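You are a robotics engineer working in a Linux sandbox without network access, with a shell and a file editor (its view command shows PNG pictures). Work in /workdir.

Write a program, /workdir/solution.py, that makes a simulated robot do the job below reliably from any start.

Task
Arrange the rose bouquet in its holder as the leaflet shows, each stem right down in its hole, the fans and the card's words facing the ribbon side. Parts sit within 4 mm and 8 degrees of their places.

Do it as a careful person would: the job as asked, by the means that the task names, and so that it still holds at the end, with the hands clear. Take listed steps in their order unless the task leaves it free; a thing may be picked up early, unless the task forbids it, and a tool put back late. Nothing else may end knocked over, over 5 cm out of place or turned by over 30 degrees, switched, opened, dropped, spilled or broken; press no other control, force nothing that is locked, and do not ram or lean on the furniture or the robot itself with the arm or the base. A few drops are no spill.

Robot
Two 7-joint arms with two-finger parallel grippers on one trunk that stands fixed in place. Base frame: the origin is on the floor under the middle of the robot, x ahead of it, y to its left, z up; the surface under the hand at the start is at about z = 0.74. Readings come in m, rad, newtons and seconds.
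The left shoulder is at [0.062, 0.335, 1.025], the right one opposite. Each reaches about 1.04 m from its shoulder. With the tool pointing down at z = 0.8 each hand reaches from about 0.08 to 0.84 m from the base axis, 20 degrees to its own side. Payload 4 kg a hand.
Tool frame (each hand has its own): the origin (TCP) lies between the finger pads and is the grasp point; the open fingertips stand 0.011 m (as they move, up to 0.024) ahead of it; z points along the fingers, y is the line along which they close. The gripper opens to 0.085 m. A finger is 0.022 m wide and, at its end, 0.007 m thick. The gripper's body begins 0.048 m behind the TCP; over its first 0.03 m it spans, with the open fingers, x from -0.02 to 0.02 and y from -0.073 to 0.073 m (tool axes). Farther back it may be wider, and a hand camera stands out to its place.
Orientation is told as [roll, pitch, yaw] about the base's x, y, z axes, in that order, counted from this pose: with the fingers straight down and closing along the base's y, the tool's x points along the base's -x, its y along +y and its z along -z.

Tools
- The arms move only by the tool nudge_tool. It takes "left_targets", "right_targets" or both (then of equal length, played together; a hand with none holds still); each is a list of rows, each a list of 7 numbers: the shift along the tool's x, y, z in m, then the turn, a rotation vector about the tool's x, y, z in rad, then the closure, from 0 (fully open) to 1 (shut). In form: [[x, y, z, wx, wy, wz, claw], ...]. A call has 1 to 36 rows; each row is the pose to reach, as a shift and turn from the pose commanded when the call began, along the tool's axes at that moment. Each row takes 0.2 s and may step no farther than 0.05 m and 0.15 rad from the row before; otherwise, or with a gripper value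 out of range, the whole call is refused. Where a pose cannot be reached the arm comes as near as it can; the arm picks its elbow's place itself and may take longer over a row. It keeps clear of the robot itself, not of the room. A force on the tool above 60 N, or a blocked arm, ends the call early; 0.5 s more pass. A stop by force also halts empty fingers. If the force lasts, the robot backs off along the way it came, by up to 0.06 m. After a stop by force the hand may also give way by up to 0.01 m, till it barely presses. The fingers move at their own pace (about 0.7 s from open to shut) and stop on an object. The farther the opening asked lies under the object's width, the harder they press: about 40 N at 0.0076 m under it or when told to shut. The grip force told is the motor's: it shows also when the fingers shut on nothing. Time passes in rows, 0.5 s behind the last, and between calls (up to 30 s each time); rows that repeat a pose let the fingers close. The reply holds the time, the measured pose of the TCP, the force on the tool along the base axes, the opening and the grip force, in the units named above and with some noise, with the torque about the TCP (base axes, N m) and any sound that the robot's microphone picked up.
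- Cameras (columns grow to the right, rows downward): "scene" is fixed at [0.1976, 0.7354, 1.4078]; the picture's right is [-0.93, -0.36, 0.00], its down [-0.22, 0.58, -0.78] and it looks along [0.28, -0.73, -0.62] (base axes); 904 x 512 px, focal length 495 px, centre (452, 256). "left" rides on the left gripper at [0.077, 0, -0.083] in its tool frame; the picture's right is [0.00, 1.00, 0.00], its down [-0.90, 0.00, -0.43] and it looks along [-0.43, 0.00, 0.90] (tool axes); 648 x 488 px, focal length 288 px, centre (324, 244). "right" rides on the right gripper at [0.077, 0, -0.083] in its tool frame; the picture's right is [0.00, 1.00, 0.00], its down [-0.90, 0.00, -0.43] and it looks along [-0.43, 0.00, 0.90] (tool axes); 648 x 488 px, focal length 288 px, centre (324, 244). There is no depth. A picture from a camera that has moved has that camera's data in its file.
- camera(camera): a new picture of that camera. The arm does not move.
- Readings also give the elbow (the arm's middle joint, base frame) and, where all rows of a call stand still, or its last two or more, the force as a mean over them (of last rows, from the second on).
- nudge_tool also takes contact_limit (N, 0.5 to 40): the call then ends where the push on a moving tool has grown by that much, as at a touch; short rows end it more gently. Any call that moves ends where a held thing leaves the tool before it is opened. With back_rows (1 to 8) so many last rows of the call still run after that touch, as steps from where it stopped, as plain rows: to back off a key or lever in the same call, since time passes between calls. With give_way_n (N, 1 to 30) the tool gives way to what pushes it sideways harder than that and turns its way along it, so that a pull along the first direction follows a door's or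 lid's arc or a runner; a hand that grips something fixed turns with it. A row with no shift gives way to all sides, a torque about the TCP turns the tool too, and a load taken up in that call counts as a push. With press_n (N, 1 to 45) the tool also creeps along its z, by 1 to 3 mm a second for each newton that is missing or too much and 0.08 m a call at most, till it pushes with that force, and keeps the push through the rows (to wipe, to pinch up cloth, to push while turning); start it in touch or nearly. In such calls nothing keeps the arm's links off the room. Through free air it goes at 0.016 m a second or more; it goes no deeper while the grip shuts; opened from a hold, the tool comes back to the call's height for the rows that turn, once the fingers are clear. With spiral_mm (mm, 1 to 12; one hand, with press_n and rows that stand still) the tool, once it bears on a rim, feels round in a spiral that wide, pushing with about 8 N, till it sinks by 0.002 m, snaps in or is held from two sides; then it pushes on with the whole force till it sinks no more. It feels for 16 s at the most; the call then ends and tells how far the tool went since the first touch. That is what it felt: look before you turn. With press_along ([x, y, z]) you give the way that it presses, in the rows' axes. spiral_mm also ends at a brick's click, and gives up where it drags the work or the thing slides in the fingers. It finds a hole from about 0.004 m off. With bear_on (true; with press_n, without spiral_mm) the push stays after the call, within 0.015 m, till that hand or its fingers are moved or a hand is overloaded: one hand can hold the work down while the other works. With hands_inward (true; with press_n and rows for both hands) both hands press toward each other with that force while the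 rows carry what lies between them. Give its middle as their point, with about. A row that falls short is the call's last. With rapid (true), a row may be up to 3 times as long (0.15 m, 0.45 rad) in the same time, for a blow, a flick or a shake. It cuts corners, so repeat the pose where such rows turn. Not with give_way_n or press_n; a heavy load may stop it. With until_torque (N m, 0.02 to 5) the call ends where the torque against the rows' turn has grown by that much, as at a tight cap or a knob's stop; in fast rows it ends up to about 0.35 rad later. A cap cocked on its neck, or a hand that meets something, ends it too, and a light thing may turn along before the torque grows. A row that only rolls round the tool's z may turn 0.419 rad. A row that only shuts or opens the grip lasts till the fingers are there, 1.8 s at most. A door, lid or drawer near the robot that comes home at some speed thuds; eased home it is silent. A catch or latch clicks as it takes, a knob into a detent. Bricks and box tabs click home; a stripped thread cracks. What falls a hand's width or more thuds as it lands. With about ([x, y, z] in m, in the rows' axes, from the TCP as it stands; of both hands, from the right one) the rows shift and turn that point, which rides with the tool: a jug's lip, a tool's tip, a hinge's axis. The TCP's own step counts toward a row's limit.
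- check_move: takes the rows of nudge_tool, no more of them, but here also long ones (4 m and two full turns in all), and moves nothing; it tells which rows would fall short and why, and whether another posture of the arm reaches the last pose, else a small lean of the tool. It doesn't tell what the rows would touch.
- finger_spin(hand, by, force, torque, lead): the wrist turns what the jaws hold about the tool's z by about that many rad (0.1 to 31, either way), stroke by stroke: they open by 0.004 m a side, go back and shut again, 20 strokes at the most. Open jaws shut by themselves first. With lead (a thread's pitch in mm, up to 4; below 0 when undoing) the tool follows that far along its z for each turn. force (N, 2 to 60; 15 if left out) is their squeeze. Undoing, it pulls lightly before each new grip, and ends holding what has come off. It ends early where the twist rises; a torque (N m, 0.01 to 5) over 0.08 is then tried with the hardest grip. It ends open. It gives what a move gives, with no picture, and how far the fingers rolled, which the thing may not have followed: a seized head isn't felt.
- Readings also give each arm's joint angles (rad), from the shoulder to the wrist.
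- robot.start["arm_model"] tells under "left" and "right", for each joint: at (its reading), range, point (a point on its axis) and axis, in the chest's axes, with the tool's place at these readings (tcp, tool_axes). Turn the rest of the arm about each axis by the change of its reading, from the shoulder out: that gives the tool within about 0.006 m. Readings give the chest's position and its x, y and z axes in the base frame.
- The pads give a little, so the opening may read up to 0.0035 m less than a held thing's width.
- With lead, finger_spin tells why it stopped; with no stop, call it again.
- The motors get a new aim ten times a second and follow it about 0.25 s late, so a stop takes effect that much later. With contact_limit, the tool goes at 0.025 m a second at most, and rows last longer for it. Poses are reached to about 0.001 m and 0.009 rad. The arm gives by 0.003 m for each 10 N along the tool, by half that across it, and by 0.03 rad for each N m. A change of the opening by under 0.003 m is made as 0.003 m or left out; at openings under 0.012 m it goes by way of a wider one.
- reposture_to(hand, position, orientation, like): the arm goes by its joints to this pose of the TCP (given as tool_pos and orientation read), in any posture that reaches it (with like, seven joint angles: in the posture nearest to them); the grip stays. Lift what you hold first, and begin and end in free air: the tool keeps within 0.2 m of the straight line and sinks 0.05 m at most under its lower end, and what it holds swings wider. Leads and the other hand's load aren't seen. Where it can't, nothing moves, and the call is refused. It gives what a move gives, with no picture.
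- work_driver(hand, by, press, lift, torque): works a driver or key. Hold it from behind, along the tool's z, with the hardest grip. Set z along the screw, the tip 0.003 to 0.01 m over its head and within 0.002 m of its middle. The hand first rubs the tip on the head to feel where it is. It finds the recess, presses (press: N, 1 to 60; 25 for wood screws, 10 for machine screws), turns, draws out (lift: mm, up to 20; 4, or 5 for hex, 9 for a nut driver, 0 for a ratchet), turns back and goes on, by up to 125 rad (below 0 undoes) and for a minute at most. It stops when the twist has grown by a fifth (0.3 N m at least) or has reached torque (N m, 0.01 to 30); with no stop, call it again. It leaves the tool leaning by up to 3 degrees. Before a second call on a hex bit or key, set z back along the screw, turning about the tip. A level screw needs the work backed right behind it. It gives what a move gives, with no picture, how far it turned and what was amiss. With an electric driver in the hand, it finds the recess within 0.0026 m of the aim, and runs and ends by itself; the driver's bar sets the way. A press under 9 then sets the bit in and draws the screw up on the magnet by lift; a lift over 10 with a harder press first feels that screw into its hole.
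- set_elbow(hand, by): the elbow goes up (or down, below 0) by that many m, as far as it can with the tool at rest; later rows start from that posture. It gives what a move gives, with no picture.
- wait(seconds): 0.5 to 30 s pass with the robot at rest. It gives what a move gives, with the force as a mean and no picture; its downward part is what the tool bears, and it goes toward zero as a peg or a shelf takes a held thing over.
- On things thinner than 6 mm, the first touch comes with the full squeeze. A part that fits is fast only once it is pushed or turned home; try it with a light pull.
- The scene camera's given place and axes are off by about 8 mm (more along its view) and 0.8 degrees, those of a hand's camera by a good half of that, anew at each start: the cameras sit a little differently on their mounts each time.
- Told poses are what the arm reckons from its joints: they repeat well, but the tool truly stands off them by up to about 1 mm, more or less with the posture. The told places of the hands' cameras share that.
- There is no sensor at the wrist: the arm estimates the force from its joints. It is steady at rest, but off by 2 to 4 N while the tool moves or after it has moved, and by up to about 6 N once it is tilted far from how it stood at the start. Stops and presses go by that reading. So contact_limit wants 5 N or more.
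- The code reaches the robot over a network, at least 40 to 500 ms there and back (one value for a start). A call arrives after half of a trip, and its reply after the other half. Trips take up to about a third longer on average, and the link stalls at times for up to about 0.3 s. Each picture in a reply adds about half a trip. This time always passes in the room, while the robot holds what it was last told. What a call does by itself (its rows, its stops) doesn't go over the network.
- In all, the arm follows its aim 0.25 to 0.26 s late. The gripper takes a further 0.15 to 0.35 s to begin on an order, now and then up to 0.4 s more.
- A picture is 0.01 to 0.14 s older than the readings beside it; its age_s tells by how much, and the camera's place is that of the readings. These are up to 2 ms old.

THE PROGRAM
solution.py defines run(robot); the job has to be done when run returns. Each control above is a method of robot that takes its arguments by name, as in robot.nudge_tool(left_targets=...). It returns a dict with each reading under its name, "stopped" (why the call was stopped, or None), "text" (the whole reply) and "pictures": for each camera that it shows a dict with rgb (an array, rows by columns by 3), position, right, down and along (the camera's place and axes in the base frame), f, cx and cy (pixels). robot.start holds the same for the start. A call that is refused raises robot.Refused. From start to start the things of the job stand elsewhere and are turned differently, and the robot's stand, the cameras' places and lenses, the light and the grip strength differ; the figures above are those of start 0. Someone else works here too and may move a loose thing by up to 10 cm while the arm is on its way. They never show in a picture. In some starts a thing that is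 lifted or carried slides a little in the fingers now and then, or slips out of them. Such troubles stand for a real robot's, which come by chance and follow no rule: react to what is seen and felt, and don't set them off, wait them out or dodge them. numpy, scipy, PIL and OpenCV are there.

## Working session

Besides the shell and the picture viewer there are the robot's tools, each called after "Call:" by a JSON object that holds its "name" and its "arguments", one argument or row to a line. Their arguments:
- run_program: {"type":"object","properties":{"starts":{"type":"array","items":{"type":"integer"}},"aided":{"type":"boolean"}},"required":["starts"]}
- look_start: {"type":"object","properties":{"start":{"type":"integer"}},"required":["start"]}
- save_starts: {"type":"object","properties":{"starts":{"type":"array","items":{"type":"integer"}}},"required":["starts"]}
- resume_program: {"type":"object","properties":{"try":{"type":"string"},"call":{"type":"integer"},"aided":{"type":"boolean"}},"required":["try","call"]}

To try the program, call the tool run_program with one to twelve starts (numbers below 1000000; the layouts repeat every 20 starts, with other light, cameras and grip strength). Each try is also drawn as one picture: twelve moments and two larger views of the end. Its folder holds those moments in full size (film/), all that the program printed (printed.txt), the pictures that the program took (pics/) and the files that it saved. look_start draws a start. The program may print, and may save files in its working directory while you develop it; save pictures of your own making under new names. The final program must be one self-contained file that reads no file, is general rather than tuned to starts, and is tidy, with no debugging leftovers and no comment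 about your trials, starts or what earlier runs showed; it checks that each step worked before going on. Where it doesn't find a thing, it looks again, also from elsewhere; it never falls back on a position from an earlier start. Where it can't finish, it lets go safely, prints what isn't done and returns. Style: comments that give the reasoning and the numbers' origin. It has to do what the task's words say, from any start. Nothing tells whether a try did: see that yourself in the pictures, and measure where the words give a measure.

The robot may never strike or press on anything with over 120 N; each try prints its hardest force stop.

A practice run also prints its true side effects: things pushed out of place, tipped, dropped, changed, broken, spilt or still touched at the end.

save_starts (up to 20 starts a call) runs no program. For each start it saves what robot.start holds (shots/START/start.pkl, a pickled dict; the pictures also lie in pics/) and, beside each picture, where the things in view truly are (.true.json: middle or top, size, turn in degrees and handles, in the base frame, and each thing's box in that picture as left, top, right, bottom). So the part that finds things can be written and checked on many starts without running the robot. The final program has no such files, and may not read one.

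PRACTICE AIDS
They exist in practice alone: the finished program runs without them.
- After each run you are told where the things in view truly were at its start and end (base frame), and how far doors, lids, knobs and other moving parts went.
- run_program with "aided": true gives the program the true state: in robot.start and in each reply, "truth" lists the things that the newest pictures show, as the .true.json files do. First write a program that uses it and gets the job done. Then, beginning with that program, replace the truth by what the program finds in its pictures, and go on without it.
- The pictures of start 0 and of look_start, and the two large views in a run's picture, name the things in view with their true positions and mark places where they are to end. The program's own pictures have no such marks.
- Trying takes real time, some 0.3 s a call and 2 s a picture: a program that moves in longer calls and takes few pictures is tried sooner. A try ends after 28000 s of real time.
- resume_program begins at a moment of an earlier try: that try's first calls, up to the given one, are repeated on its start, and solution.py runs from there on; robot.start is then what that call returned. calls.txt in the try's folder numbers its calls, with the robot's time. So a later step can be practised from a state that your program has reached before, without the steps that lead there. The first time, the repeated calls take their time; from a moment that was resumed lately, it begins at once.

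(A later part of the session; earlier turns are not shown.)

```bash
cd /workdir; cat src/f_scene.py
```

```text
# ----------------------------------------------------------------------------------------------
# What is known to be where
# ----------------------------------------------------------------------------------------------

SHOULDERS = Solid.box((-0.3, 0.14), (-0.42, 0.42), (0.5, 1.1))
# Until the table has been seen, all of it is taken as occupied up to the height of the fans, and
# its far side up to that of the leaflet; beyond that come the walls.
UNSEEN = [Solid.box((0.15, 1.5), (-1.5, 1.5), (0.5, TABLE)), Solid.box((0.2, 1.1), (-0.7, 0.7), (TABLE, 0.97)),
          Solid.box((0.7, 1.1), (-0.7, 0.7), (TABLE, 1.02)), Solid.box((1.02, 1.5), (-1.5, 1.5), (0.5, 2.5)),
          Solid.box((-0.5, 1.5), (-1.5, -0.63), (0.5, 2.5))]


class Scene:
    def __init__(self):
        self.table = self.leaflet = self.rack = self.holder = None
        self.slots = arrangement()
        self.loose = []        # the parts that are neither in their slots nor in a hand
        self.stands = []

    def parts(self):
        return self.loose + [slot.part for slot in self.slots if slot.part]

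    def open_slots(self):
        return [slot for slot in self.slots if not slot.part]

    def next_slots(self, kind=None):
        """The open slots of the earliest step, or of the earliest that needs this kind of part."""
        slots = [slot for slot in self.open_slots() if kind in (None, slot.kind)]
        return [slot for slot in slots if slot.step == slots[0].step]

    def open_holes(self):
        return [slot for slot in self.open_slots() if slot.depth and (not slot.foam or slot.foam.part)]

    def solids(self, *without):
        if not self.holder:
            return [SHOULDERS] + UNSEEN
        things = [self.table, self.leaflet, self.rack, self.holder] + self.parts()
        return [SHOULDERS] + self.stands + [solid for thing in things if thing not in without for solid in thing.solids()]

    def base(self, slot):
        return self.rack if slot.in_rack else self.holder

    def missing(self):
        """How many parts of each kind are neither in their slots nor surely known to lie somewhere."""
        return (collections.Counter(slot.kind for slot in self.open_slots())
                - collections.Counter(part.kind for part in self.loose if part.certain))

    def goal(self, slot):
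        """The pose of the slot's part when it is right down."""
        return self.base(slot).place @ pose(slot.mouth - slot.depth * Z)

    def heads(self, without=None):
        return [part.middle for part in self.loose if part.kind in ROSES and part.certain and part is not without]

    def find_furniture(self, views):
        """Finds the table, the leaflet, the rack and the holder, or follows them if they are known."""
        survey = Survey(views)
        table = self.table or survey.find_table()
        survey.confine(table)
        leaflet = survey.find_leaflet()
        if self.holder:
            self.leaflet = leaflet if leaflet.score > 0.3 else self.leaflet
            survey.explain_leaflet(self.leaflet)
            self.follow(survey, self.rack)
            self.follow(survey, self.holder)
            return
        survey.explain_leaflet(leaflet)
        rack, holder = survey.find_rack(), survey.find_holder()
        for kind, thing in zip((TABLE_TOP, LEAFLET, RACK, HOLDER), (table, leaflet, rack, holder)):
            if not thing or thing.score < 0.2:
                raise Setback(f"the {kind.name} is not to be seen")
        self.table, self.leaflet, self.rack, self.holder = table, leaflet, rack, holder

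    def survey(self, views):
        survey = Survey(views, firm=self.solids(*[part for part in self.parts() if part.kind not in STRIPS]))
        survey.confine(self.table)
        survey.explain_leaflet(self.leaflet)
        return survey

    # ---- the holder and the rack

    def put(self, base, place):
        """Takes note that the holder or the rack stands here, with all that stands in it."""
        floor = base.solids()[-1]
        for part in self.parts():
            if part.standing and floor.distance(np.r_[part.place[:2, 3], TABLE]) < 0.015:
                part.place = place @ inverse(base.place) @ part.place
        base.place = place

    def looks(self, base):
        """The holder is taken as one thing with the strips that are in it."""
        strips = [slot for slot in self.slots if slot.part and slot.kind in STRIPS and base is self.holder]
        edges = lattice(np.linspace(-0.1, 0.1, 9), [-0.019, 0.019], 0)
        return replace(base.kind, marks=base.kind.marks + [Mark("green", 0.5, slot.mouth + edges) for slot in strips])

    def follow(self, survey, base):
        """Looks whether the holder or the rack fits the pictures much better somewhere else, and returns whether it does."""
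        looks, place = self.looks(base), base.place
        steps, yaw = np.arange(-0.12, 0.125, 0.012), np.arctan2(place[1, 0], place[0, 0])
        here = survey.refine(looks, place, [0.002, 0.002, 0], [0, 0, 0.01])
        if here.score > 0.25 and length(here.middle - base.middle) < 0.005:
            return False
        found = survey.find_level(looks, place[:3, 3] + lattice(steps, steps, 0), yaw + np.arange(-42, 43, 6) * DEG, 4)
        corners = lattice([-0.1, 0.1], [-0.07, 0.07], 0)
        moved = found.score > max(0.25, survey.agreement(looks.marks, place) + 0.15) and \
            length(carry(found.place, corners) - carry(place, corners)).max() > 0.005
        if moved:
            self.put(base, found.place)
        return moved

    def parking(self, part):
        """The holes of the rack that have nothing near them, as slots for this part."""
        kind, others = part.kind, [solid for other in self.loose for solid in other.solids()]
        rooms = clearance(carry(self.rack.place, RACK_HOLES)[:, None] + np.outer([0.03, 0.06, 0.1], Z), others)
        return [Slot(0, f"{kind.name} in the rack", kind, hole + RACK_DEPTH * Z, RACK_DEPTH, in_rack=True) for hole in RACK_HOLES[rooms > 0.03]]

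    def measure_holes(self, survey):
        """Sets the holder by its sockets, and each open hole by its dark dot. Returns the slots that were seen."""
        self.put(self.holder, survey.refine(self.looks(self.holder), self.holder.place, [0.002, 0.002, 0], [0, 0, 0.01]).place)
        dots, found = [dark_dots(view) for view in survey.views], {}
        for slot in self.open_holes():
            mouth = carry(self.holder.place, slot.mouth)
            spots = [view.on_level(pixels, mouth[2]) for view, pixels in zip(survey.views, dots) if len(pixels)]
            spots = np.reshape([some[np.argmin(length(some - mouth))] for some in spots], (-1, 3))
            spots = spots[length(spots - mouth) < 0.006]
            if len(spots):
                agreeing = length(spots - np.median(spots, 0)) < 0.0015
                if agreeing.any():
                    found[slot] = spots[agreeing].mean(0)
        sockets = [spot for slot, spot in found.items() if slot.kind is FAN]
        if len(sockets) == 2:
            axes = frame(Z, sockets[1] - sockets[0])
            self.put(self.holder, pose(np.mean(sockets, 0) - axes @ SOCKETS.mean(0), axes))
        for slot, spot in found.items():
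            slot.mouth = carry(inverse(self.holder.place), spot)
        return list(found)

    def fills(self, part, slot):
        """Whether the part is in this slot, by the task's measures. A flower may lean by the play in its hole."""
        off = inverse(self.goal(slot)) @ part.place
        facing = (off @ spun(np.array(part.kind.turns)))[:, 0, 0].max()
        return (part.kind is slot.kind and (part.standing or not slot.depth) and length(off[:3, 3]) < 0.004
                and off[2, 2] > np.cos(12 * DEG) and (facing > np.cos(8 * DEG) or part.kind not in SHEETS + STRIPS))

    def check_slot(self, survey, slot, seen):
        """Whether the slot's part is to be seen in its place, or None if it is hidden."""
        part = slot.part
        if part.kind in STRIPS:
            holes = [other for other in self.slots if other.foam is slot]
            return any(hole.part for hole in holes) or sum(hole in seen for hole in holes) >= 2
        own = survey.of(part, self.solids(part))
        facing = [abs(unit(view.eye - part.middle) @ part.place[:3, 1]) for view in own.views]
        if not own.views or part.kind in SHEETS and max(facing) < 0.3:
            return None
        fit = own.refit(part)
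        if fit.score < 0.1 or part.kind is CARD and own.words_in_front(fit.place) < -0.01:
            return False
        part.place = fit.place
        return True

    # ---- the loose parts

    def still_there(self, part, view):
        """Whether a picture from close by shows anything but bare wood where the part is thought to be.
        Its colour can't be asked for: the hand's shadow may turn it black."""
        return Survey([view]).rate(part.kind.marks[:1], 1, part.place[None])[0] > -0.45

    def take_stock(self, survey, wanted, kinds=None):
        """Fits the wanted ones of the loose parts anew, and seeks those that are missing or in doubt: all,
        or those of these kinds. Each part that is settled is taken out of the evidence for the next."""
        holes = survey.holes() if any(slot.kind in STRIPS for slot in self.open_slots()) else None
        survey.explain(self.holder.solids()[:-1 if self.slots[2].part else None], HOLDER.colours)
        for part in self.parts():
            if part.certain and part not in wanted:
                survey.explain(part.solids(), part.kind.colours, 1)
        for part in sorted(wanted, key=lambda part: (not part.standing, part.kind in ROSES, -part.score)):
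            own = survey.of(part, self.solids(part))
            if len(own.views) > 1 and part.kind in STRIPS:
                part.score = 0
            elif len(own.views) > 1:
                fit = own.refit(part, self.heads(part))
                if fit.certain:
                    part.place, part.score = fit.place, fit.score
                elif fit.score < 0.1 or not part.standing:      # one in a hole may just show poorly
                    part.score = fit.score
            if part.certain:
                survey.explain(part.solids(), part.kind.colours, 0)
        missing = collections.Counter(kind for kind in self.missing().elements() if not kinds or kind in kinds)
        if missing:
            self.seek(survey, missing, holes)
        for part in self.loose:
            if part.kind is CARD and survey.words_in_front(part.place) < 0:
                part.place = part.place @ spun(np.pi)
        for slot in self.open_slots():
            slot.part = next((part for part in self.loose if part.certain and self.fills(part, slot)), None)
            self.loose = [part for part in self.loose if part is not slot.part]

    def seek(self, survey, missing, foam_holes):
        """The large things come first, since they could pass for the small ones and not the other way round."""
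        holes = np.vstack([carry(self.rack.place, RACK_HOLES)] + [self.goal(slot)[:3, 3] for slot in self.open_holes()])

        def take(part, faint=False):
            """Lists a find in place of the nearest doubted part of its kind. A faint one is listed as in doubt."""
            own = part and survey.of(part, [])
            if not part or len(own.views) < 2:
                return False
            part.score = own.verdict(part.kind, part.kind.marks, part.place)
            old = min((old for old in self.loose if old.kind is part.kind and not old.certain),
                      key=lambda old: length(old.middle - part.middle), default=None)
            if part.certain or faint and not old and part.score > part.kind.sure / 2:
                part.laid = old.laid if old else 0
                self.loose = [other for other in self.loose if other is not old] + [part]
                missing[part.kind] -= 1
                survey.explain(part.solids(), part.kind.colours, 2 if part.standing or part.kind in SHEETS else 0)
                survey.firm += part.solids() if part.kind in STRIPS else []
                if part.kind is FAN and part.standing:
                    self.stands.append(FAN_STAND.at(part.place))
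            return part.certain

        for kind in STRIPS[::-1]:
            if missing[kind] > 0:
                known = [solid for part in self.parts() if part.kind in STRIPS and part.certain for solid in part.solids()]
                take(survey.find_upright_strip(kind, foam_holes[clearance(foam_holes[:, None], known) > 0.006]))
        for kind in STRIPS[::-1]:
            if missing[kind] > 0:
                take(survey.find_toppled_strip(kind, [part.place for part in self.loose if part.kind is kind]))
        for kind in [FAN] * missing[FAN] + [CARD] * missing[CARD]:
            upright = survey.find_fan() if kind is FAN else survey.find_card(holes)
            # One that lies is sought only when the roses are known, some of which could pass for it.
            plain = upright and upright.score > 0.75 or any(missing[other] > 0 for other in ROSES)
            take(upright if plain else survey.best_of([upright, survey.find_fallen(kind)]))
        draft = survey.draft()
        heads = [head for kind in ROSES if missing[kind] > 0 for head in draft.find_heads(kind, missing[kind], holes)]
        middles = np.reshape(self.heads() + [head.middle for head in heads], (-1, 3))
        for rose in heads:
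            if rose.standing:
                take(rose)
        for rose in survey.find_stems([head for head in heads if not head.standing], middles):
            take(rose, faint=True)
        for _ in range(missing[EUCALYPTUS]):
            take(survey.find_sprig(holes, middles))
```

```bash
cd /workdir; cat exp/debug.py exp/miss.py tr.sh; for s in 110 111 112 113 114 115; do echo == $s; grep -n -i "setback\|not done" runs/023_start$s/trace.txt | cut -c1-170 | head -24; tail -2 runs/023_start$s/calls.txt | cut -c1-120; done
```

```text
# ---- debugging hooks (never part of the final program)
import os,pickle,time,traceback
np.set_printoptions(precision=4,suppress=True,linewidth=200)
_T=open('trace.txt','w',buffering=1); _S={'pics':0,'truth':[],'calls':0,'t':0,'depth':0}; _L=open('log.pkl','wb')
def _log(*a): print('%4d %6.1f'%(_S['calls'],_S['t']),' '*_S['depth'],*a,file=_T)
def _dump(**k): pickle.dump(k,_L); _L.flush()
def _sl(g): return round(np.arctan2(-g.place[0,2],-g.place[2,2])/DEG)
def _state(sc):
    f=lambda t: t and (t.kind.name,t.place.copy(),t.score,t.standing,t.laid)
    return dict(furn=[f(t) for t in (sc.table,sc.leaflet,sc.rack,sc.holder)],loose=[f(t) for t in sc.loose],slots=[(s.mouth.copy(),f(s.part)) for s in sc.slots],stands=[s.place for s in sc.stands])
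def _err(t,place=None):
    place=t.place if place is None else place
    nm=t.kind.name.split(); key={'holder':'holder','rose':'rose','strip':nm[0],'card':'card','sprig':'euc','fan':'fan'}[nm[-1]]
    c=carry(place,{'holder':0.035}.get(key,-t.kind.size/2 if nm[-1]=='strip' else t.kind.size/2)*Z)
    tr=min([x for x in _S['truth'] if key in x['name']],key=lambda x:length(c-x['centre']),default=None)
    tl=np.arccos(min(1,place[2,2]))/DEG
    return f"{t.kind.name[:5]}@{c.round(3)} t{tl:.0f} s{t.score:.2f}"+(f" err{((c-tr['centre'])*1000).round(1)} tt{tr.get('tilt')}" if tr and length(c-tr['centre'])<0.2 else '')
def _wrap(cls,name,before=None,after=None):
    f=getattr(cls,name)
    def g(*a,**k):
        t0=time.process_time()
        if before: _log('>',name,before(*a,**k)); _S['depth']+=1
        try: r=f(*a,**k)
        except Setback as e: _log('! SETBACK',name,e); raise
        finally: _S['depth']-=bool(before)
        if after: _log('<',name,after(r,*a,**k),'[%.1fs]'%(time.process_time()-t0))
        return r
    setattr(cls,name,g)
class _Robot:
    def __init__(s,r): s._r=r; s.start=r.start; s.Refused=r.Refused
    def __getattr__(s,n):
        f=getattr(s._r,n)
        def g(**k):
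            r=f(**k); _S['calls']+=1; _S['t']=r.get('t',_S['t'])
            if n=='camera':
                _S['pics']+=1; _S['last']=r['pictures'][k['camera']]
                for t in r.get('truth') or []:
                    _S['truth']=[o for o in _S['truth'] if not (o['name']==t['name'] and length(np.subtract(o['centre'],t['centre']))<0.02) and o['n']>_S['pics']-24]+[dict(t,n=_S['pics'])]
            return r
        return g
_call=Arm.call
def _c(self,name,**k):
    w=self.width; r=_call(self,name,**k)
    if r or 'contact_limit' in k or abs(w-self.width)>0.0015 or name!='nudge_tool':
        _log('  ',self.side[0],name[:5],k.get('contact_limit',''),self.tool[:3,3],'F',self.read('wrist_force').round(1),'w%.1f g%.0f'%(self.width*1e3,self.read('grasp_force')),(r or '')[:70].replace('the force on the tool changed by as much as','TOUCH'))
    return r
Arm.call=_c
_snap=Cell.snap
def _s(self,arm):
    v=_snap(self,arm); v.n=_S['pics']; v.call=_S['calls']
    _dump(what='snap',n=v.n,call=v.call,side=arm.side,pic={k:x for k,x in _S['last'].items() if k!='rgb'},parts=[(s.place,s.half,s.is_round) for s in v.robot_parts],mount=arm.mount,cast=arm.cast,truth=_S['truth'],tools={a.side:a.tool for a in (self.left,self.right)},q={a.side:a.angles for a in (self.left,self.right)})
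    return v
Cell.snap=_s
def _b(self,survey,wanted,*a):
    _dump(what='stock',call=_S['calls'],views=[v.n for v in survey.views],state=_state(self),wanted=[self.loose.index(p) for p in wanted]); self._old={p:p.place for p in self.loose}
    return f'pics {[v.call for v in survey.views]}'
_wrap(Scene,'take_stock',_b,lambda r,self,survey,wanted,*a:f'{len(self.loose)} loose'+''.join('\n'+' '*20+('' if p in self._old else 'NEW ')+_err(p) for p in self.loose if p not in self._old or p.place is not self._old[p] or not p.certain))
def _b2(self,survey,base):
    _dump(what='holder',call=_S['calls'],views=[v.n for v in survey.views],state=_state(self)); return f'pics {[v.call for v in survey.views]}'
_wrap(Scene,'follow',None,lambda r,self,survey,base:f'{base.kind.name} moved {r} {survey.agreement(self.looks(base).marks,base.place):.2f} '+_b2(self,survey,base))
_wrap(Scene,'measure_holes',None,lambda r,self,*a:_err(self.holder)+' '+' '.join(f'{self.slots.index(s)}:{((s.mouth-n.mouth)[:2]*1e3).round(1)}' for s,n in zip(self.slots,arrangement()) if s in r))
_wrap(Scene,'still_there',None,lambda r,self,part,view:f'{r} {Survey([view]).rate(part.kind.marks[:1],1,part.place[None])[0]:.2f} {_err(part)}')
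def _b3(self,parts,slots,*a):
    _dump(what='choose',call=_S['calls'],state=_state(self.scene),parts=[self.scene.loose.index(p) for p in parts],failures=list(self.failures)); return len(parts)
_wrap(Planner,'choose',_b3,lambda p,*a:p and f"{p.arm.side} {_err(p.part)} slant {_sl(p.grip)} w{p.grip.width} cost {p.cost:.1f} -> {p.slot.name if p.slot else 'LAY'}")
_wrap(Hands,'pick',lambda self,p:f'{p.part.kind.name} {p.pick.tool[:3,3]}')
def _g(r,self,arm,*a):
    d=arm.grip.place@arm.hold
    return f"tip {(d[:3,3]*1e3).round(1)} tilt {(d[:2,2]/DEG).round(1)} "+_err(arm.load,arm.tool@arm.hold)
_wrap(Hands,'gauge_stem',lambda *a:'',_g); _wrap(Hands,'gauge_strip',None,_g)
def _fh(r,self,kind,hold,grip):
    _dump(what='gauge',call=_S['calls'],views=[v.n for v in self.views],told=[v.told for v in self.views],kind=kind.name,hold=hold,grip=grip.place,found=r.place); return f'{r.score:.2f} pics {[v.call for v in self.views]}'
_wrap(Survey,'find_held',None,_fh)
_wrap(Planner,'seats',None,None)
def _sb(self,arm,slot,v):
    return f"{slot.name} goal {self.scene.goal(slot)[:3,3]}"
_wrap(Hands,'seat',_sb)
_wrap(Hands,'let_go',lambda self,arm,v:f"off {((arm.tool-v.tool)[:3,3]*1e3).round(1)} mm")
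_wrap(Hands,'lay_down',lambda *a:'',lambda r,*a:_err(r))
_route=Arm.route
def _r(self,goal,solids):
    w=_route(self,goal,solids)
    if w is None: _log('NO ROUTE',self.side); _dump(what='route',call=_S['calls'],side=self.side,q=self.angles,goal=goal,solids=[(s.place,s.half,s.is_round) for s in solids],width=self.width,load=self.load and self.load.kind.name,hold=self.hold)
    return w
Arm.route=_r
_wrap(Job,'inspect',lambda self,arm,slot,*a:arm.side)
_wrap(Job,'look_closely',lambda self,arm,p:arm.side+' '+_err(p))
_wrap(Job,'survey_table',lambda *a:'')
_lk=likeness
def likeness(a,b,m):
    r=_lk(a,b,m); _log('   likeness %.2f'%r,a.call,b.call); _dump(what='like',call=b.call,views=[a.n,b.n],mask=np.packbits(m),r=r); return r
_tn=Job.take_note
def _t(self,f):
    if not isinstance(f,Setback): traceback.print_exception(f,file=_T); _print(''.join(traceback.format_exception(f))[-400:])
    return _tn(self,f)
Job.take_note=_t
_print=print
def print(*a,**k):
    if 'file' in k: return _print(*a,**k)
    _log('PRINT',*a); _S['said']=_S.get('said',0)+1
    if not str(a[0]).startswith('Not done'):
        if _S['said']<=12: _print('%d: %s'%(_S['calls'],str(a[0])[9:90]))
        if _S['said']>_LIMIT: raise KeyboardInterrupt
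    elif not _S.get('nd'): _S['nd']=1; _print(*a,'...')
_LIMIT=14
_run=run
def run(robot):
    t0=time.time()
    try: _run(_Robot(robot))
    except KeyboardInterrupt: _print('ABORTED')
    except Exception: traceback.print_exc(file=_T); _print(traceback.format_exc()[-700:])
    _print('real',round(time.time()-t0),'cpu',round(time.process_time()),'pics',_S['pics'])
# induced misses: the gauge is made wrong by 4 mm now and then
_gs=Hands.gauge_stem; _rng=np.random.default_rng()
def _gm(self,arm,raised):
    _gs(self,arm,raised)
    if not raised and _rng.random()<(0.6 if arm.load.kind is EUCALYPTUS else 0.25):
        d=0.004*heading(_rng.random()*7); arm.hold=arm.hold@pose(d); _log('INDUCED',d)
Hands.gauge_stem=_gm
#!/bin/bash
# tr.sh RUN from to : trace lines between two call numbers
awk -v a=$2 -v b=$3 '{ if ($1 ~ /^[0-9]+$/) c=$1; if (c>=a && c<=b) print }' runs/$1/trace.txt | sed 's/   */ /g' | grep -v repos | sed "s/stopped in row/STOP/; s/(.* hand): the force on the tool changed.*//" | cut -c1-${4:-170}
== 110
606:1125 2040.2  PRINT Setback: the fan in socket 1 can't be set in as it is held
615:1151 2086.1   ! SETBACK gauge_stem the fan is no longer in the left hand
616:1151 2086.1  PRINT Setback: the fan is no longer in the left hand
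674:1301 2335.8  PRINT Setback: no part for the fan in socket 2 can be gripped
1478 2697.1 s check_move
1479 2700.8 s nudge_tool
== 111
559: 986 2082.5   ! SETBACK seat the eucalyptus sprig in hole 5 of the back row did not go down
560: 986 2082.5  PRINT Setback: the eucalyptus sprig in hole 5 of the back row did not go down
1431:2658 5494.9   ! SETBACK seat the fan in the rack did not go down
1432:2658 5494.9  PRINT Setback: the fan in the rack did not go down
1742:3254 6694.2   ! SETBACK seat the right arm was stopped on its way: stopped in row 12 (right hand): the held thing left the tool; the commanded pose is now the measur
1743:3254 6694.2  PRINT Setback: the right arm was stopped on its way: stopped in row 12 (right hand): the held thing left the tool; the commanded pose is now the measure
1781:3420 6913.6   ! SETBACK pick the fingers shut to 0 mm on the fan
1782:3420 6913.6  PRINT Setback: the fingers shut to 0 mm on the fan
1789:3429 6926.3  PRINT Setback: no part for the fan in socket 1 is to be seen
1826:3595 7153.1   ! SETBACK pick the fingers shut to 0 mm on the fan
1827:3595 7153.1  PRINT Setback: the fingers shut to 0 mm on the fan
1834:3604 7165.9  PRINT Setback: no part for the fan in socket 1 is to be seen
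1864:3706 7326.3   ! SETBACK pick the fingers shut to 0 mm on the fan
1865:3706 7326.3  PRINT Setback: the fingers shut to 0 mm on the fan
1888:3750 7421.8   ! SETBACK pick the fingers shut to 0 mm on the fan
1889:3750 7421.8  PRINT Setback: the fingers shut to 0 mm on the fan
1925:3818 7549.6   ! SETBACK pick the fingers shut to 0 mm on the fan
1926:3818 7549.6  PRINT Setback: the fingers shut to 0 mm on the fan
1951:3861 7639.3   ! SETBACK pick the fingers shut to 0 mm on the fan
1952:3861 7639.3  PRINT Setback: the fingers shut to 0 mm on the fan
1978:3909 7735.9   ! SETBACK pick the fingers shut to 0 mm on the fan
1979:3909 7735.9  PRINT Setback: the fingers shut to 0 mm on the fan
2005:3957 7828.6   ! SETBACK pick the fingers shut to 0 mm on the fan
2006:3957 7828.6  PRINT Setback: the fingers shut to 0 mm on the fan
4036 7997.5 s nudge_tool
4037 7999.7 s nudge_tool
== 112
47: 103  163.6  ! SETBACK gauge_strip the holes of the low strip are not to be seen in the hand
48: 103  163.6  PRINT Setback: the holes of the low strip are not to be seen in the hand
49: 104  163.6  ! SETBACK gauge_strip the holes of the low strip are not to be seen in the hand
50: 104  163.6  PRINT Setback: the holes of the low strip are not to be seen in the hand
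51: 105  163.6  ! SETBACK gauge_strip the holes of the low strip are not to be seen in the hand
52: 105  163.6  PRINT Setback: the holes of the low strip are not to be seen in the hand
53: 106  163.6  ! SETBACK gauge_strip the holes of the low strip are not to be seen in the hand
54: 106  163.6  PRINT Setback: the holes of the low strip are not to be seen in the hand
60: 111  174.1   ! SETBACK lay_down the low strip is no longer in the left hand
61: 111  174.1  PRINT Setback: the low strip is no longer in the left hand
169: 315  494.1   ! SETBACK pick the tall strip is no longer where it was seen
170: 315  494.1  PRINT Setback: the tall strip is no longer where it was seen
520: 955 1740.4   ! SETBACK inspect the red rose in hole 4 of the back row is not to be seen in its place
521: 955 1740.4  PRINT Setback: the red rose in hole 4 of the back row is not to be seen in its place
587:1137 2019.8   ! SETBACK seat the red rose in hole 2 of the back row did not go down
588:1137 2019.8  PRINT Setback: the red rose in hole 2 of the back row did not go down
660:1293 2326.8   ! SETBACK gauge_stem the eucalyptus sprig is no longer in the left hand
661:1293 2326.8  PRINT Setback: the eucalyptus sprig is no longer in the left hand
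750:1495 2709.6   ! SETBACK pick the eucalyptus sprig is no longer where it was seen
751:1495 2709.6  PRINT Setback: the eucalyptus sprig is no longer where it was seen
779:1562 2901.6   ! SETBACK pick the eucalyptus sprig is no longer where it was seen
780:1562 2901.6  PRINT Setback: the eucalyptus sprig is no longer where it was seen
867:1736 3305.6  PRINT Setback: the card in hole 3 of the back row can't be set in as it is held
1020:2078 3956.4   ! SETBACK gauge_stem the stem of the fan is not to be seen in the hand
2122 4041.7 s check_move
2123 4046.3 s nudge_tool
== 113
329: 585  990.7   ! SETBACK inspect the red rose in hole 1 of the middle row is not to be seen in its place
330: 585  990.7  PRINT Setback: the red rose in hole 1 of the middle row is not to be seen in its place
397: 740 1214.2   ! SETBACK pick the white rose is no longer where it was seen
398: 740 1214.2  PRINT Setback: the white rose is no longer where it was seen
670:1240 2136.0   ! SETBACK gauge_stem the card is no longer in the right hand
671:1240 2136.0  PRINT Setback: the card is no longer in the right hand
703:1430 2328.1  PRINT Setback: no part for the card in hole 3 of the back row is to be seen
713:1527 2432.4   ! SETBACK survey_table the left arm refused a move: it found no way there; nothing moved
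714:1527 2432.4  PRINT Setback: the left arm refused a move: it found no way there; nothing moved
741:1712 2623.4  PRINT Setback: no part for the card in hole 3 of the back row is to be seen
773:1902 2833.6  PRINT Setback: no part for the card in hole 3 of the back row is to be seen
801:2094 3040.7  PRINT Setback: no part for the card in hole 3 of the back row is to be seen
829:2280 3235.3  PRINT Setback: no part for the card in hole 3 of the back row is to be seen
855:2468 3430.1  PRINT Setback: no part for the card in hole 3 of the back row is to be seen
878:2649 3618.7  PRINT Setback: no part for the card in hole 3 of the back row is to be seen
905:2836 3815.6  PRINT Setback: no part for the card in hole 3 of the back row is to be seen
932:3023 4013.6  PRINT Setback: no part for the card in hole 3 of the back row is to be seen
964:3217 4223.8  PRINT Setback: no part for the card in hole 3 of the back row is to be seen
993:3404 4417.0  PRINT Setback: no part for the card in hole 3 of the back row is to be seen
3403 4417.0 s nudge_tool
3404 4417.1 s camera
== 114
112: 218  322.3   ! SETBACK pick the fingers shut to 0 mm on the tall strip
113: 218  322.3  PRINT Setback: the fingers shut to 0 mm on the tall strip
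548:1013 1683.9   ! SETBACK pick the red rose is no longer in the right hand
549:1013 1683.9  PRINT Setback: the red rose is no longer in the right hand
627:1188 1939.8   ! SETBACK inspect the red rose in hole 2 of the back row is not to be seen in its place
628:1188 1939.8  PRINT Setback: the red rose in hole 2 of the back row is not to be seen in its place
661:1296 2067.9   ! SETBACK gauge_stem the stem of the red rose is not to be seen in the hand
662:1296 2067.9  PRINT Setback: the stem of the red rose is not to be seen in the hand
666:1309 2085.4   ! SETBACK gauge_stem the stem of the red rose is not to be seen in the hand
667:1309 2085.4  PRINT Setback: the stem of the red rose is not to be seen in the hand
671:1322 2102.5   ! SETBACK gauge_stem the stem of the red rose is not to be seen in the hand
672:1322 2102.5  PRINT Setback: the stem of the red rose is not to be seen in the hand
676:1335 2119.1   ! SETBACK gauge_stem the stem of the red rose is not to be seen in the hand
677:1335 2119.1  PRINT Setback: the stem of the red rose is not to be seen in the hand
708:1397 2254.9   ! SETBACK seat the red rose in hole 2 of the back row did not go down
709:1397 2254.9  PRINT Setback: the red rose in hole 2 of the back row did not go down
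746:1478 2385.4   ! SETBACK pick the fingers met something on their way to the eucalyptus sprig
747:1478 2385.4  PRINT Setback: the fingers met something on their way to the eucalyptus sprig
866:1710 2853.0   ! SETBACK seat the eucalyptus sprig in hole 1 of the back row did not go down
867:1710 2853.0  PRINT Setback: the eucalyptus sprig in hole 1 of the back row did not go down
882:1748 2923.6   ! SETBACK seat the eucalyptus sprig in hole 1 of the back row did not go down
883:1748 2923.6  PRINT Setback: the eucalyptus sprig in hole 1 of the back row did not go down
922:1818 3040.5   ! SETBACK gauge_stem the right arm was stopped on its way: stopped in row 8 (right hand): the held thing left the tool; the commanded pose is now the me
923:1818 3040.5  PRINT Setback: the right arm was stopped on its way: stopped in row 8 (right hand): the held thing left the tool; the commanded pose is now the measured 
2026 3270.9 s nudge_tool
2027 3271.0 s camera
== 115
324: 608 1047.1   ! SETBACK pick the right arm was stopped on its way: stopped in row 8 (right hand): the arm was blocked (upper arm on something outside); the commanded 
325: 608 1047.1  PRINT Setback: the right arm was stopped on its way: stopped in row 8 (right hand): the arm was blocked (upper arm on something outside); the commanded p
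479: 924 1597.3   ! SETBACK gauge_stem the red rose is no longer in the right hand
480: 924 1597.3  PRINT Setback: the red rose is no longer in the right hand
549:1102 1896.5   ! SETBACK gauge_stem the card is no longer in the right hand
550:1102 1896.5  PRINT Setback: the card is no longer in the right hand
644:1395 2278.0   ! SETBACK seat the red rose in hole 2 of the back row did not go down
645:1395 2278.0  PRINT Setback: the red rose in hole 2 of the back row did not go down
798:1704 2863.9  PRINT Setback: no part for the card in hole 3 of the back row is to be seen
821:1885 3044.3  PRINT Setback: no part for the card in hole 3 of the back row is to be seen
850:2076 3240.3  PRINT Setback: no part for the card in hole 3 of the back row is to be seen
878:2266 3433.1  PRINT Setback: no part for the card in hole 3 of the back row is to be seen
907:2455 3630.5  PRINT Setback: no part for the card in hole 3 of the back row is to be seen
919:2557 3740.6   ! SETBACK survey_table the left arm refused a move: it found no way there; nothing moved
920:2557 3740.6  PRINT Setback: the left arm refused a move: it found no way there; nothing moved
946:2746 3938.7  PRINT Setback: no part for the card in hole 3 of the back row is to be seen
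968:2931 4125.2  PRINT Setback: no part for the card in hole 3 of the back row is to be seen
996:3122 4328.7  PRINT Setback: no part for the card in hole 3 of the back row is to be seen
1021:3310 4510.5  PRINT Setback: no part for the card in hole 3 of the back row is to be seen
1047:3499 4695.3  PRINT Setback: no part for the card in hole 3 of the back row is to be seen
3498 4695.3 s nudge_tool
3499 4695.4 s camera
```

```bash
cd /workdir; sed -n 1,280p src/e_survey.py
```

```text
# ----------------------------------------------------------------------------------------------
# Finding the things in a set of pictures
# ----------------------------------------------------------------------------------------------

WOOD_TINT = np.array([0.18, -0.28])      # the table's log(red / green) and log(blue / green) in white light
NEUTRAL = 128                            # evidence is kept in bytes, from 0 (against) to 255 (for)
STEM_AXES = np.array([frame(way) for way in sphere(1500)])      # 5 degrees apart


def ramp(values, zero, one):
    return np.clip((values - zero) / (one - zero), 0, 1)


def tints(view):
    """log(red / green), log(blue / green) and the brightness: the first two don't change in a shadow."""
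    light = cv2.GaussianBlur(view.rgb.astype(np.float32), (0, 0), 0.7) + 4
    red, green, blue = cv2.split(np.log(light))
    return red - green - view.arm.cast[0], blue - green - view.arm.cast[1], light.max(2)


def balance(arm, views):
    """Finds the camera's colour cast from the table, which fills most of each picture."""
    arm.cast, found = np.zeros(2, np.float32), []
    for view in views:
        red, blue, bright = (part[:280] for part in tints(view))
        wood = (red > 0.05) & (red < 0.45) & (blue < -0.13) & (blue > -0.7) & (bright > 100) & (bright < 245)
        if wood.sum() > 5000:
            found.append([np.median(red[wood]), np.median(blue[wood])])
    if found:
        arm.cast = (np.median(found, 0) - WOOD_TINT).astype(np.float32)


def cover(view, solids, margin):
    """The pixels that the solids cover, and a margin round them."""
    mask, to_camera = np.zeros(view.rgb.shape[:2], np.uint8), inverse(view.place)
    for solid in solids:
        points = solid.skin(max(solid.half.min() * 0.7, solid.half.max() / 6) if solid.is_round else 0.06)
        points = points[carry(to_camera, points)[:, 2] > 0.02]
        if len(points) > 2:
            cv2.fillConvexPoly(mask, cv2.convexHull(np.round(view.project(points)).astype(np.int32)), 1)
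    return cv2.dilate(mask, np.ones((2 * margin + 1,) * 2, np.uint8)) > 0


def crimson_share(red, blue, bright):
    return ramp(red, 0.3, 0.5) * ramp(blue, -0.4, -0.25) * ramp(bright, 14, 30)


def colour_evidence(view):
    """For each colour a map of what each pixel says about a thing of that colour being in line with it.

    Bare wood speaks against it. Another colour does so only weakly, since that may be a thing in front,
    and green hardly at all, since every rose is partly behind its own leaves.
    """
    red, blue, bright = tints(view)
    lit = ramp(bright, 14, 30)
    pale = ramp(np.abs(red - 0.03), 0.13, 0.08) * ramp(blue, -0.19, -0.11) * ramp(bright, 30, 50)
    green = ramp(red, 0.06, -0.16) * ramp(blue, -0.1, -0.2) * lit
    shares = {
        "green": green,
        "sage": green * ramp(blue, -0.52, -0.36),
        "red": ramp(red, 0.8, 1.4) * lit,
        "crimson": crimson_share(red, blue, bright),
        "pink": ramp(blue - 0.15 * red, -0.12, 0) * ramp(red, 0.06, 0.16) * ramp(red, 1.1, 0.8) * ramp(bright, 35, 55),
        "white": pale,
        "gold": ramp(blue + red, -0.22, -0.5) * ramp(red, -0.08, 0.02) * lit,
    }
    wood = ramp(red, 0, 0.1) * ramp(red, 0.55, 0.4) * ramp(blue, -0.1, -0.17) * ramp(bright, 25, 45)
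    against = np.maximum(wood, 0.3 - 0.22 * green)
    maps = {colour: share - (1 - share) * against for colour, share in shares.items()}
    maps["wood"] = 2 * ramp(blue - red, -0.26, -0.36) * wood - np.maximum(wood, ramp(blue - red, -0.36, -0.26))
    pine = np.log(bright) - 2 * blue             # the rails are lighter and yellower than their board
    maps["pine"] = wood * np.clip(3 * (pine - cv2.blur(pine * wood, (45, 45)) / (cv2.blur(wood, (45, 45)) + 1e-3)), -1, 1)
    hidden = cover(view, view.robot_parts, 7)
    return {colour: (NEUTRAL + 127 * layer * ~hidden).astype(np.uint8) for colour, layer in maps.items()}


def change_evidence(views, contrast):
    """For pictures from a camera that stood still: maps of what is in one of them and not in most others.
    What is crimson is kept apart, since the narrow end of a fan's leaf would pass for its stick."""
    logs = np.log(np.array([cv2.GaussianBlur(view.rgb, (0, 0), 0.6) for view in views], np.float32) + 12)
    changes = logs - np.median(logs, 0)
    changes -= np.median(changes[:, ::8, ::8], (1, 2), keepdims=True)      # the exposure may differ
    leaves = [crimson_share(*tints(view)) for view in views]
    return [{"change": (255 * ramp(change / contrast, 0.22, 1) * (1 - leaf)).astype(np.uint8), "crimson": (255 * leaf).astype(np.uint8)}
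            for change, leaf in zip(length(changes), leaves)]


class Survey:
    """Pictures of one state of the table. A thing is where its marks meet their colours in all of them."""

    def __init__(self, views, maps=None, firm=()):
        self.views = views
        self.firm = list(firm)      # the solids that a flower may lie on, and can't lie in
        self.maps = maps or [colour_evidence(view) for view in views]
        self.blurred = {}
        self.random = np.random.default_rng(0)

    def of(self, thing, solids):
        """The part of the survey that has a free sight of the thing past these solids."""
        chosen = [n for n, view in enumerate(self.views) if view.sees(thing.middle, solids)]
        return Survey([self.views[n] for n in chosen], [self.maps[n] for n in chosen], self.firm)

    def draft(self):
        """A copy, in which things can be explained away for the time being."""
        return Survey(self.views, [{colour: layer.copy() for colour, layer in maps.items()} for maps in self.maps], self.firm)

    def confine(self, table):
        """Leaves only what is seen against the table: walls and floor are as pale as a white rose."""
        top = Solid.box((0.004, TABLE_DEPTH - 0.01), (0.01, TABLE_WIDTH - 0.01), (0, 0.001)).at(table.place)
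        self.blurred = {}
        for view, maps in zip(self.views, self.maps):
            beyond = ~cover(view, [top], 0)
            for layer in maps.values():
                layer[beyond] = NEUTRAL

    def explain(self, solids, colours, margin=2, hides_wood=False):
        """Takes what a known thing shows out of the evidence, so that nothing else is built on it."""
        self.blurred = {}
        for view, maps in zip(self.views, self.maps):
            mask = np.flatnonzero(cover(view, solids, margin))
            for colour, layer in maps.items():
                part = layer.ravel()[mask]
                known = NEUTRAL if colour in colours else np.maximum(part, NEUTRAL)
                layer.ravel()[mask] = known if hides_wood else np.where(part < 50, part, known)

    def explain_leaflet(self, leaflet):
        self.explain([picture.at(leaflet.place) for picture in LEAFLET_PRINT], LEAFLET.colours, 2, True)
        self.explain(leaflet.solids(), {"white"}, 3, True)

    def sample(self, colour, blur, points):
        """The evidence of each view at the points (two leading axes), from -1 to 1. In a coarse search,
        with much blur, votes against count little: they would drown thin things."""
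        lowest = 100 if blur >= 2 and colour not in ("wood", "pine") else 0
        points, votes = points.astype(np.float32), np.full((len(self.views),) + points.shape[:2], NEUTRAL, np.uint8)
        probes = points.reshape(-1, 3)[::points.size // 300 + 1]
        for number, view in enumerate(self.views):
            if view.shows(probes).any():
                key = number, colour, blur
                if key not in self.blurred:
                    self.blurred[key] = cv2.GaussianBlur(np.maximum(self.maps[number][colour], lowest), (0, 0), blur)
                votes[number] = cv2.remap(self.blurred[key], view.project(points), None, cv2.INTER_LINEAR, borderValue=NEUTRAL)
        return (votes.astype(np.float32) - NEUTRAL) / 127

    def votes(self, mark, blur, places):
        """What each view says of each point of a mark, at each pose. A flat mark seen edge on tells nothing."""
        votes = self.sample(mark.colour, blur, carry(places, mark.points))
        if mark.flat:
            sights = unit(np.array([view.eye for view in self.views])[:, None] - carry(places, mark.points.mean(0)))
            votes *= ramp(np.abs((sights * places[:, :3, 1]).sum(-1, keepdims=True)), 0.08, 0.35)
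        return votes

    def rate(self, marks, blur, places):
        """How well each pose suits a thing with these marks: the sum of the views' votes."""
        return np.concatenate([sum(mark.weight * self.votes(mark, blur, part).mean(2).sum(0) for mark in marks)
                               for part in np.array_split(places, len(places) // 1500 + 1)]) / sum(abs(mark.weight) for mark in marks)

    def agreement(self, marks, place):
        """How far the pixels that say anything about the thing are for it, from -1 to 1."""
        votes = [mark.weight * self.votes(mark, 0.3, place[None]) for mark in marks]
        said = sum(np.abs(vote).mean((1, 2)).sum() + 0.3 * abs(mark.weight) for mark, vote in zip(marks, votes))
        return float(sum(vote.mean((1, 2)).sum() for vote in votes) / said)

    def verdict(self, kind, marks, place):
        """The score of a thing. That of a part on a stem is told by its top, for which the stem can vouch
        if the top is half hidden."""
        if not kind.bare:
            return self.agreement(marks, place)
        top = self.agreement(marks[:1], place)
        stem = ramp(self.agreement(marks[1:], place), 0.6, 0.85) if marks[1:] else 0
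        return max(top, min(2 * top + 0.4 * stem, self.agreement(marks[:2], place)))

    def refine(self, kind, place, shift, twist, marks=None, about=None):
        """Climbs from a pose to the best one near by. `shift` and `twist` are the first steps along
        and about the base's axes; a zero keeps that freedom fixed."""
        marks, about = marks or kind.marks, kind.middle if about is None else about
        spread = np.diag(np.r_[np.ones(3) * shift, np.ones(3) * twist])
        ground = [solid for solid in self.firm if kind.bare and solid.distance(carry(place, kind.middle)) < 0.04]
        for blur in [2.5] * 4 + [1] * 7:
            steps = self.random.normal(size=(100, 6)) @ spread
            steps[0] = 0
            pivot = carry(place, about)
            places = pose(pivot + steps[:, :3], turn(steps[:, 3:])) @ shifted(place, -pivot)
            sunk = -clearance(carry(places, marks[0].points[::2]), ground, 0)
            best = steps[np.argsort(self.rate(marks, blur, places) - 300 * sunk)[-12:]]
            step = best.mean(0)
            place = pose(pivot + step[:3], turn(step[3:])) @ shifted(place, -pivot)
            sizes, ways = np.linalg.eigh(0.35 * spread.T @ spread + 0.65 * best.T @ best / len(best))
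            spread = (ways * np.sqrt(np.maximum(sizes, 0))).T
        return Thing(kind, place, self.verdict(kind, marks, place))

    def best_of(self, fits, marks=None):
        fits = [fit for fit in fits if fit]
        if not fits:
            return None
        ratings = self.rate(marks or fits[0].kind.marks, 1, np.array([fit.place for fit in fits]))
        # What is seen often gathers many votes even if it only half fits, so the score counts too.
        return fits[np.argmax([max(rating, 0.01) * fit.score * abs(fit.score) for rating, fit in zip(ratings, fits)])]

    def peaks(self, colour, heights, blur, apart, count):
        """The points within the arms' reach where most pictures agree on a colour."""
        points = lattice(np.arange(0.2, 0.88, 0.007), np.arange(-0.8, 0.72, 0.007), heights)
        strength = np.concatenate([self.sample(colour, blur, part[None]).sum(0)[0]
                                   for part in np.array_split(points, len(points) // 20000 + 1)])
        points, strength, found = points[strength > 0], strength[strength > 0], []
        while len(points) and len(found) < count:
            found.append(points[np.argmax(strength)])
            keep = length(points - found[-1]) > apart
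            points, strength = points[keep], strength[keep]
        return np.reshape(found, (-1, 3))

    def find_level(self, kind, spots, yaws, blur, tries=4):
        """The best fit of a thing that stands level, from a search over these spots and turns."""
        if not len(spots):
            return None
        places = pose(spots[:, None], turn(np.outer(yaws, Z))).reshape(-1, 4, 4)
        coarse = [replace(mark, points=mark.points[::len(mark.points) // 20 + 1]) for mark in kind.marks]
        ratings, fits = self.rate(coarse, blur, places), []
        for _ in range(tries):
            best = places[np.argmax(ratings)]
            fits.append(self.refine(kind, best, [0.006, 0.006, 0], [0, 0, 0.05]))
            ratings[(length(places[:, :3, 3] - best[:3, 3]) < 0.03) & (places[:, :3, 0] @ best[:3, 0] > 0.9)] = -np.inf
        return self.best_of(fits)

    def stood(self, thing, holes):
        """The thing fitted anew with its tip in the hole under it, or None if it can't be standing in one."""
        gaps = length((holes + thing.kind.middle - thing.middle) * [1, 1, thing.kind in ROSES])
        if gaps.min() > 0.022:
            return None
        kind, place = thing.kind, pose(holes[np.argmin(gaps)], frame(Z, thing.place[:3, 0]))
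        # Against green foam a stem tells nothing, and no hole has more than 8 degrees of play.
        fit = self.refine(kind, place, 0, [0.03, 0.03, 0.05], kind.marks[:1] if kind in ROSES else None, 0 * Z)
        place = fit.place if fit.axis[2] > np.cos(8 * DEG) else place
        return Thing(kind, place, self.verdict(kind, kind.marks, place), standing=True)

    def oddness(self, kind, places, heads):
        """What speaks against each pose of a flower, in votes: a stem that runs through a firm thing or
        through one of these heads, and less, one whose lower half rests on nothing."""
        stems = carry(places, np.outer(np.linspace(0, kind.size - 0.035, 9), Z))
        through = sum(length(stems - head).min(1) < 0.014 for head in heads)
        return (10 * ramp(clearance(stems, self.firm, 0), -0.004, -0.010) + 5 * through
                + len(self.views) / 12 * ramp(clearance(stems[:, :6], self.firm, 0.03), 0.012, 0.028))

    def pointing(self, thing, marks, heads, known=()):
        """A flower whose middle is known, fitted in the likeliest of its directions, or a known one. Next
        to a thin stem the first search is coarse, so several of its results are followed up."""
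        kind, starts = thing.kind, list(known)
        places = pose(thing.middle - STEM_AXES @ kind.middle, STEM_AXES)
        ratings = self.rate(marks, 2, places) - self.oddness(kind, places, heads)
        for _ in range(4):
            starts.append(places[np.argmax(ratings)])
            ratings[STEM_AXES[:, :, 2] @ starts[-1][:3, 2] > np.cos(11 * DEG)] = -np.inf
        fits = [self.refine(kind, place, 0.002, 0.04) for place in starts]
        places = np.array([fit.place for fit in fits])
        merits = self.rate(kind.marks, 0.7, places) - self.oddness(kind, places, heads)
        return fits[np.argmax(merits)], merits.max()

    def slide(self, thing):
        """The best pose along the thing's own axis, with either end first."""
        flips = [thing.place, thing.place @ pose(thing.kind.size * Z, turn(np.pi * X))]
        places = np.vstack([flip @ pose(np.outer(np.arange(-0.09, 0.09, 0.003), Z)) for flip in flips])
        return places[np.argmax(self.rate(thing.kind.marks, 1.5, places))]

    def refit(self, thing, heads=()):
        """A part that is known roughly, fitted anew."""
        kind = thing.kind
        if thing.standing:
            return self.stood(replace(thing, place=pose(thing.place[:3, 3], frame(Z, thing.place[:3, 0]))), thing.place[None, :3, 3])
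        fit = self.refine(kind, thing.place, 0.003, 0.04)
        if kind in ROSES:
            return self.pointing(fit, kind.marks[1:3], heads, [thing.place])[0]
        return self.best_of([fit, self.refine(kind, self.slide(fit), 0.002, 0.02)]) if kind is EUCALYPTUS else fit

    # ---- the single things; each finder returns its best guess, and the score tells how good it is

    def find_table(self):
        spots = lattice(np.arange(0.1, 0.42, 0.01), np.arange(-1, -0.55, 0.01), TABLE)
        return self.find_level(TABLE_TOP, spots, np.arange(-6, 7, 2) * DEG, 4)
```

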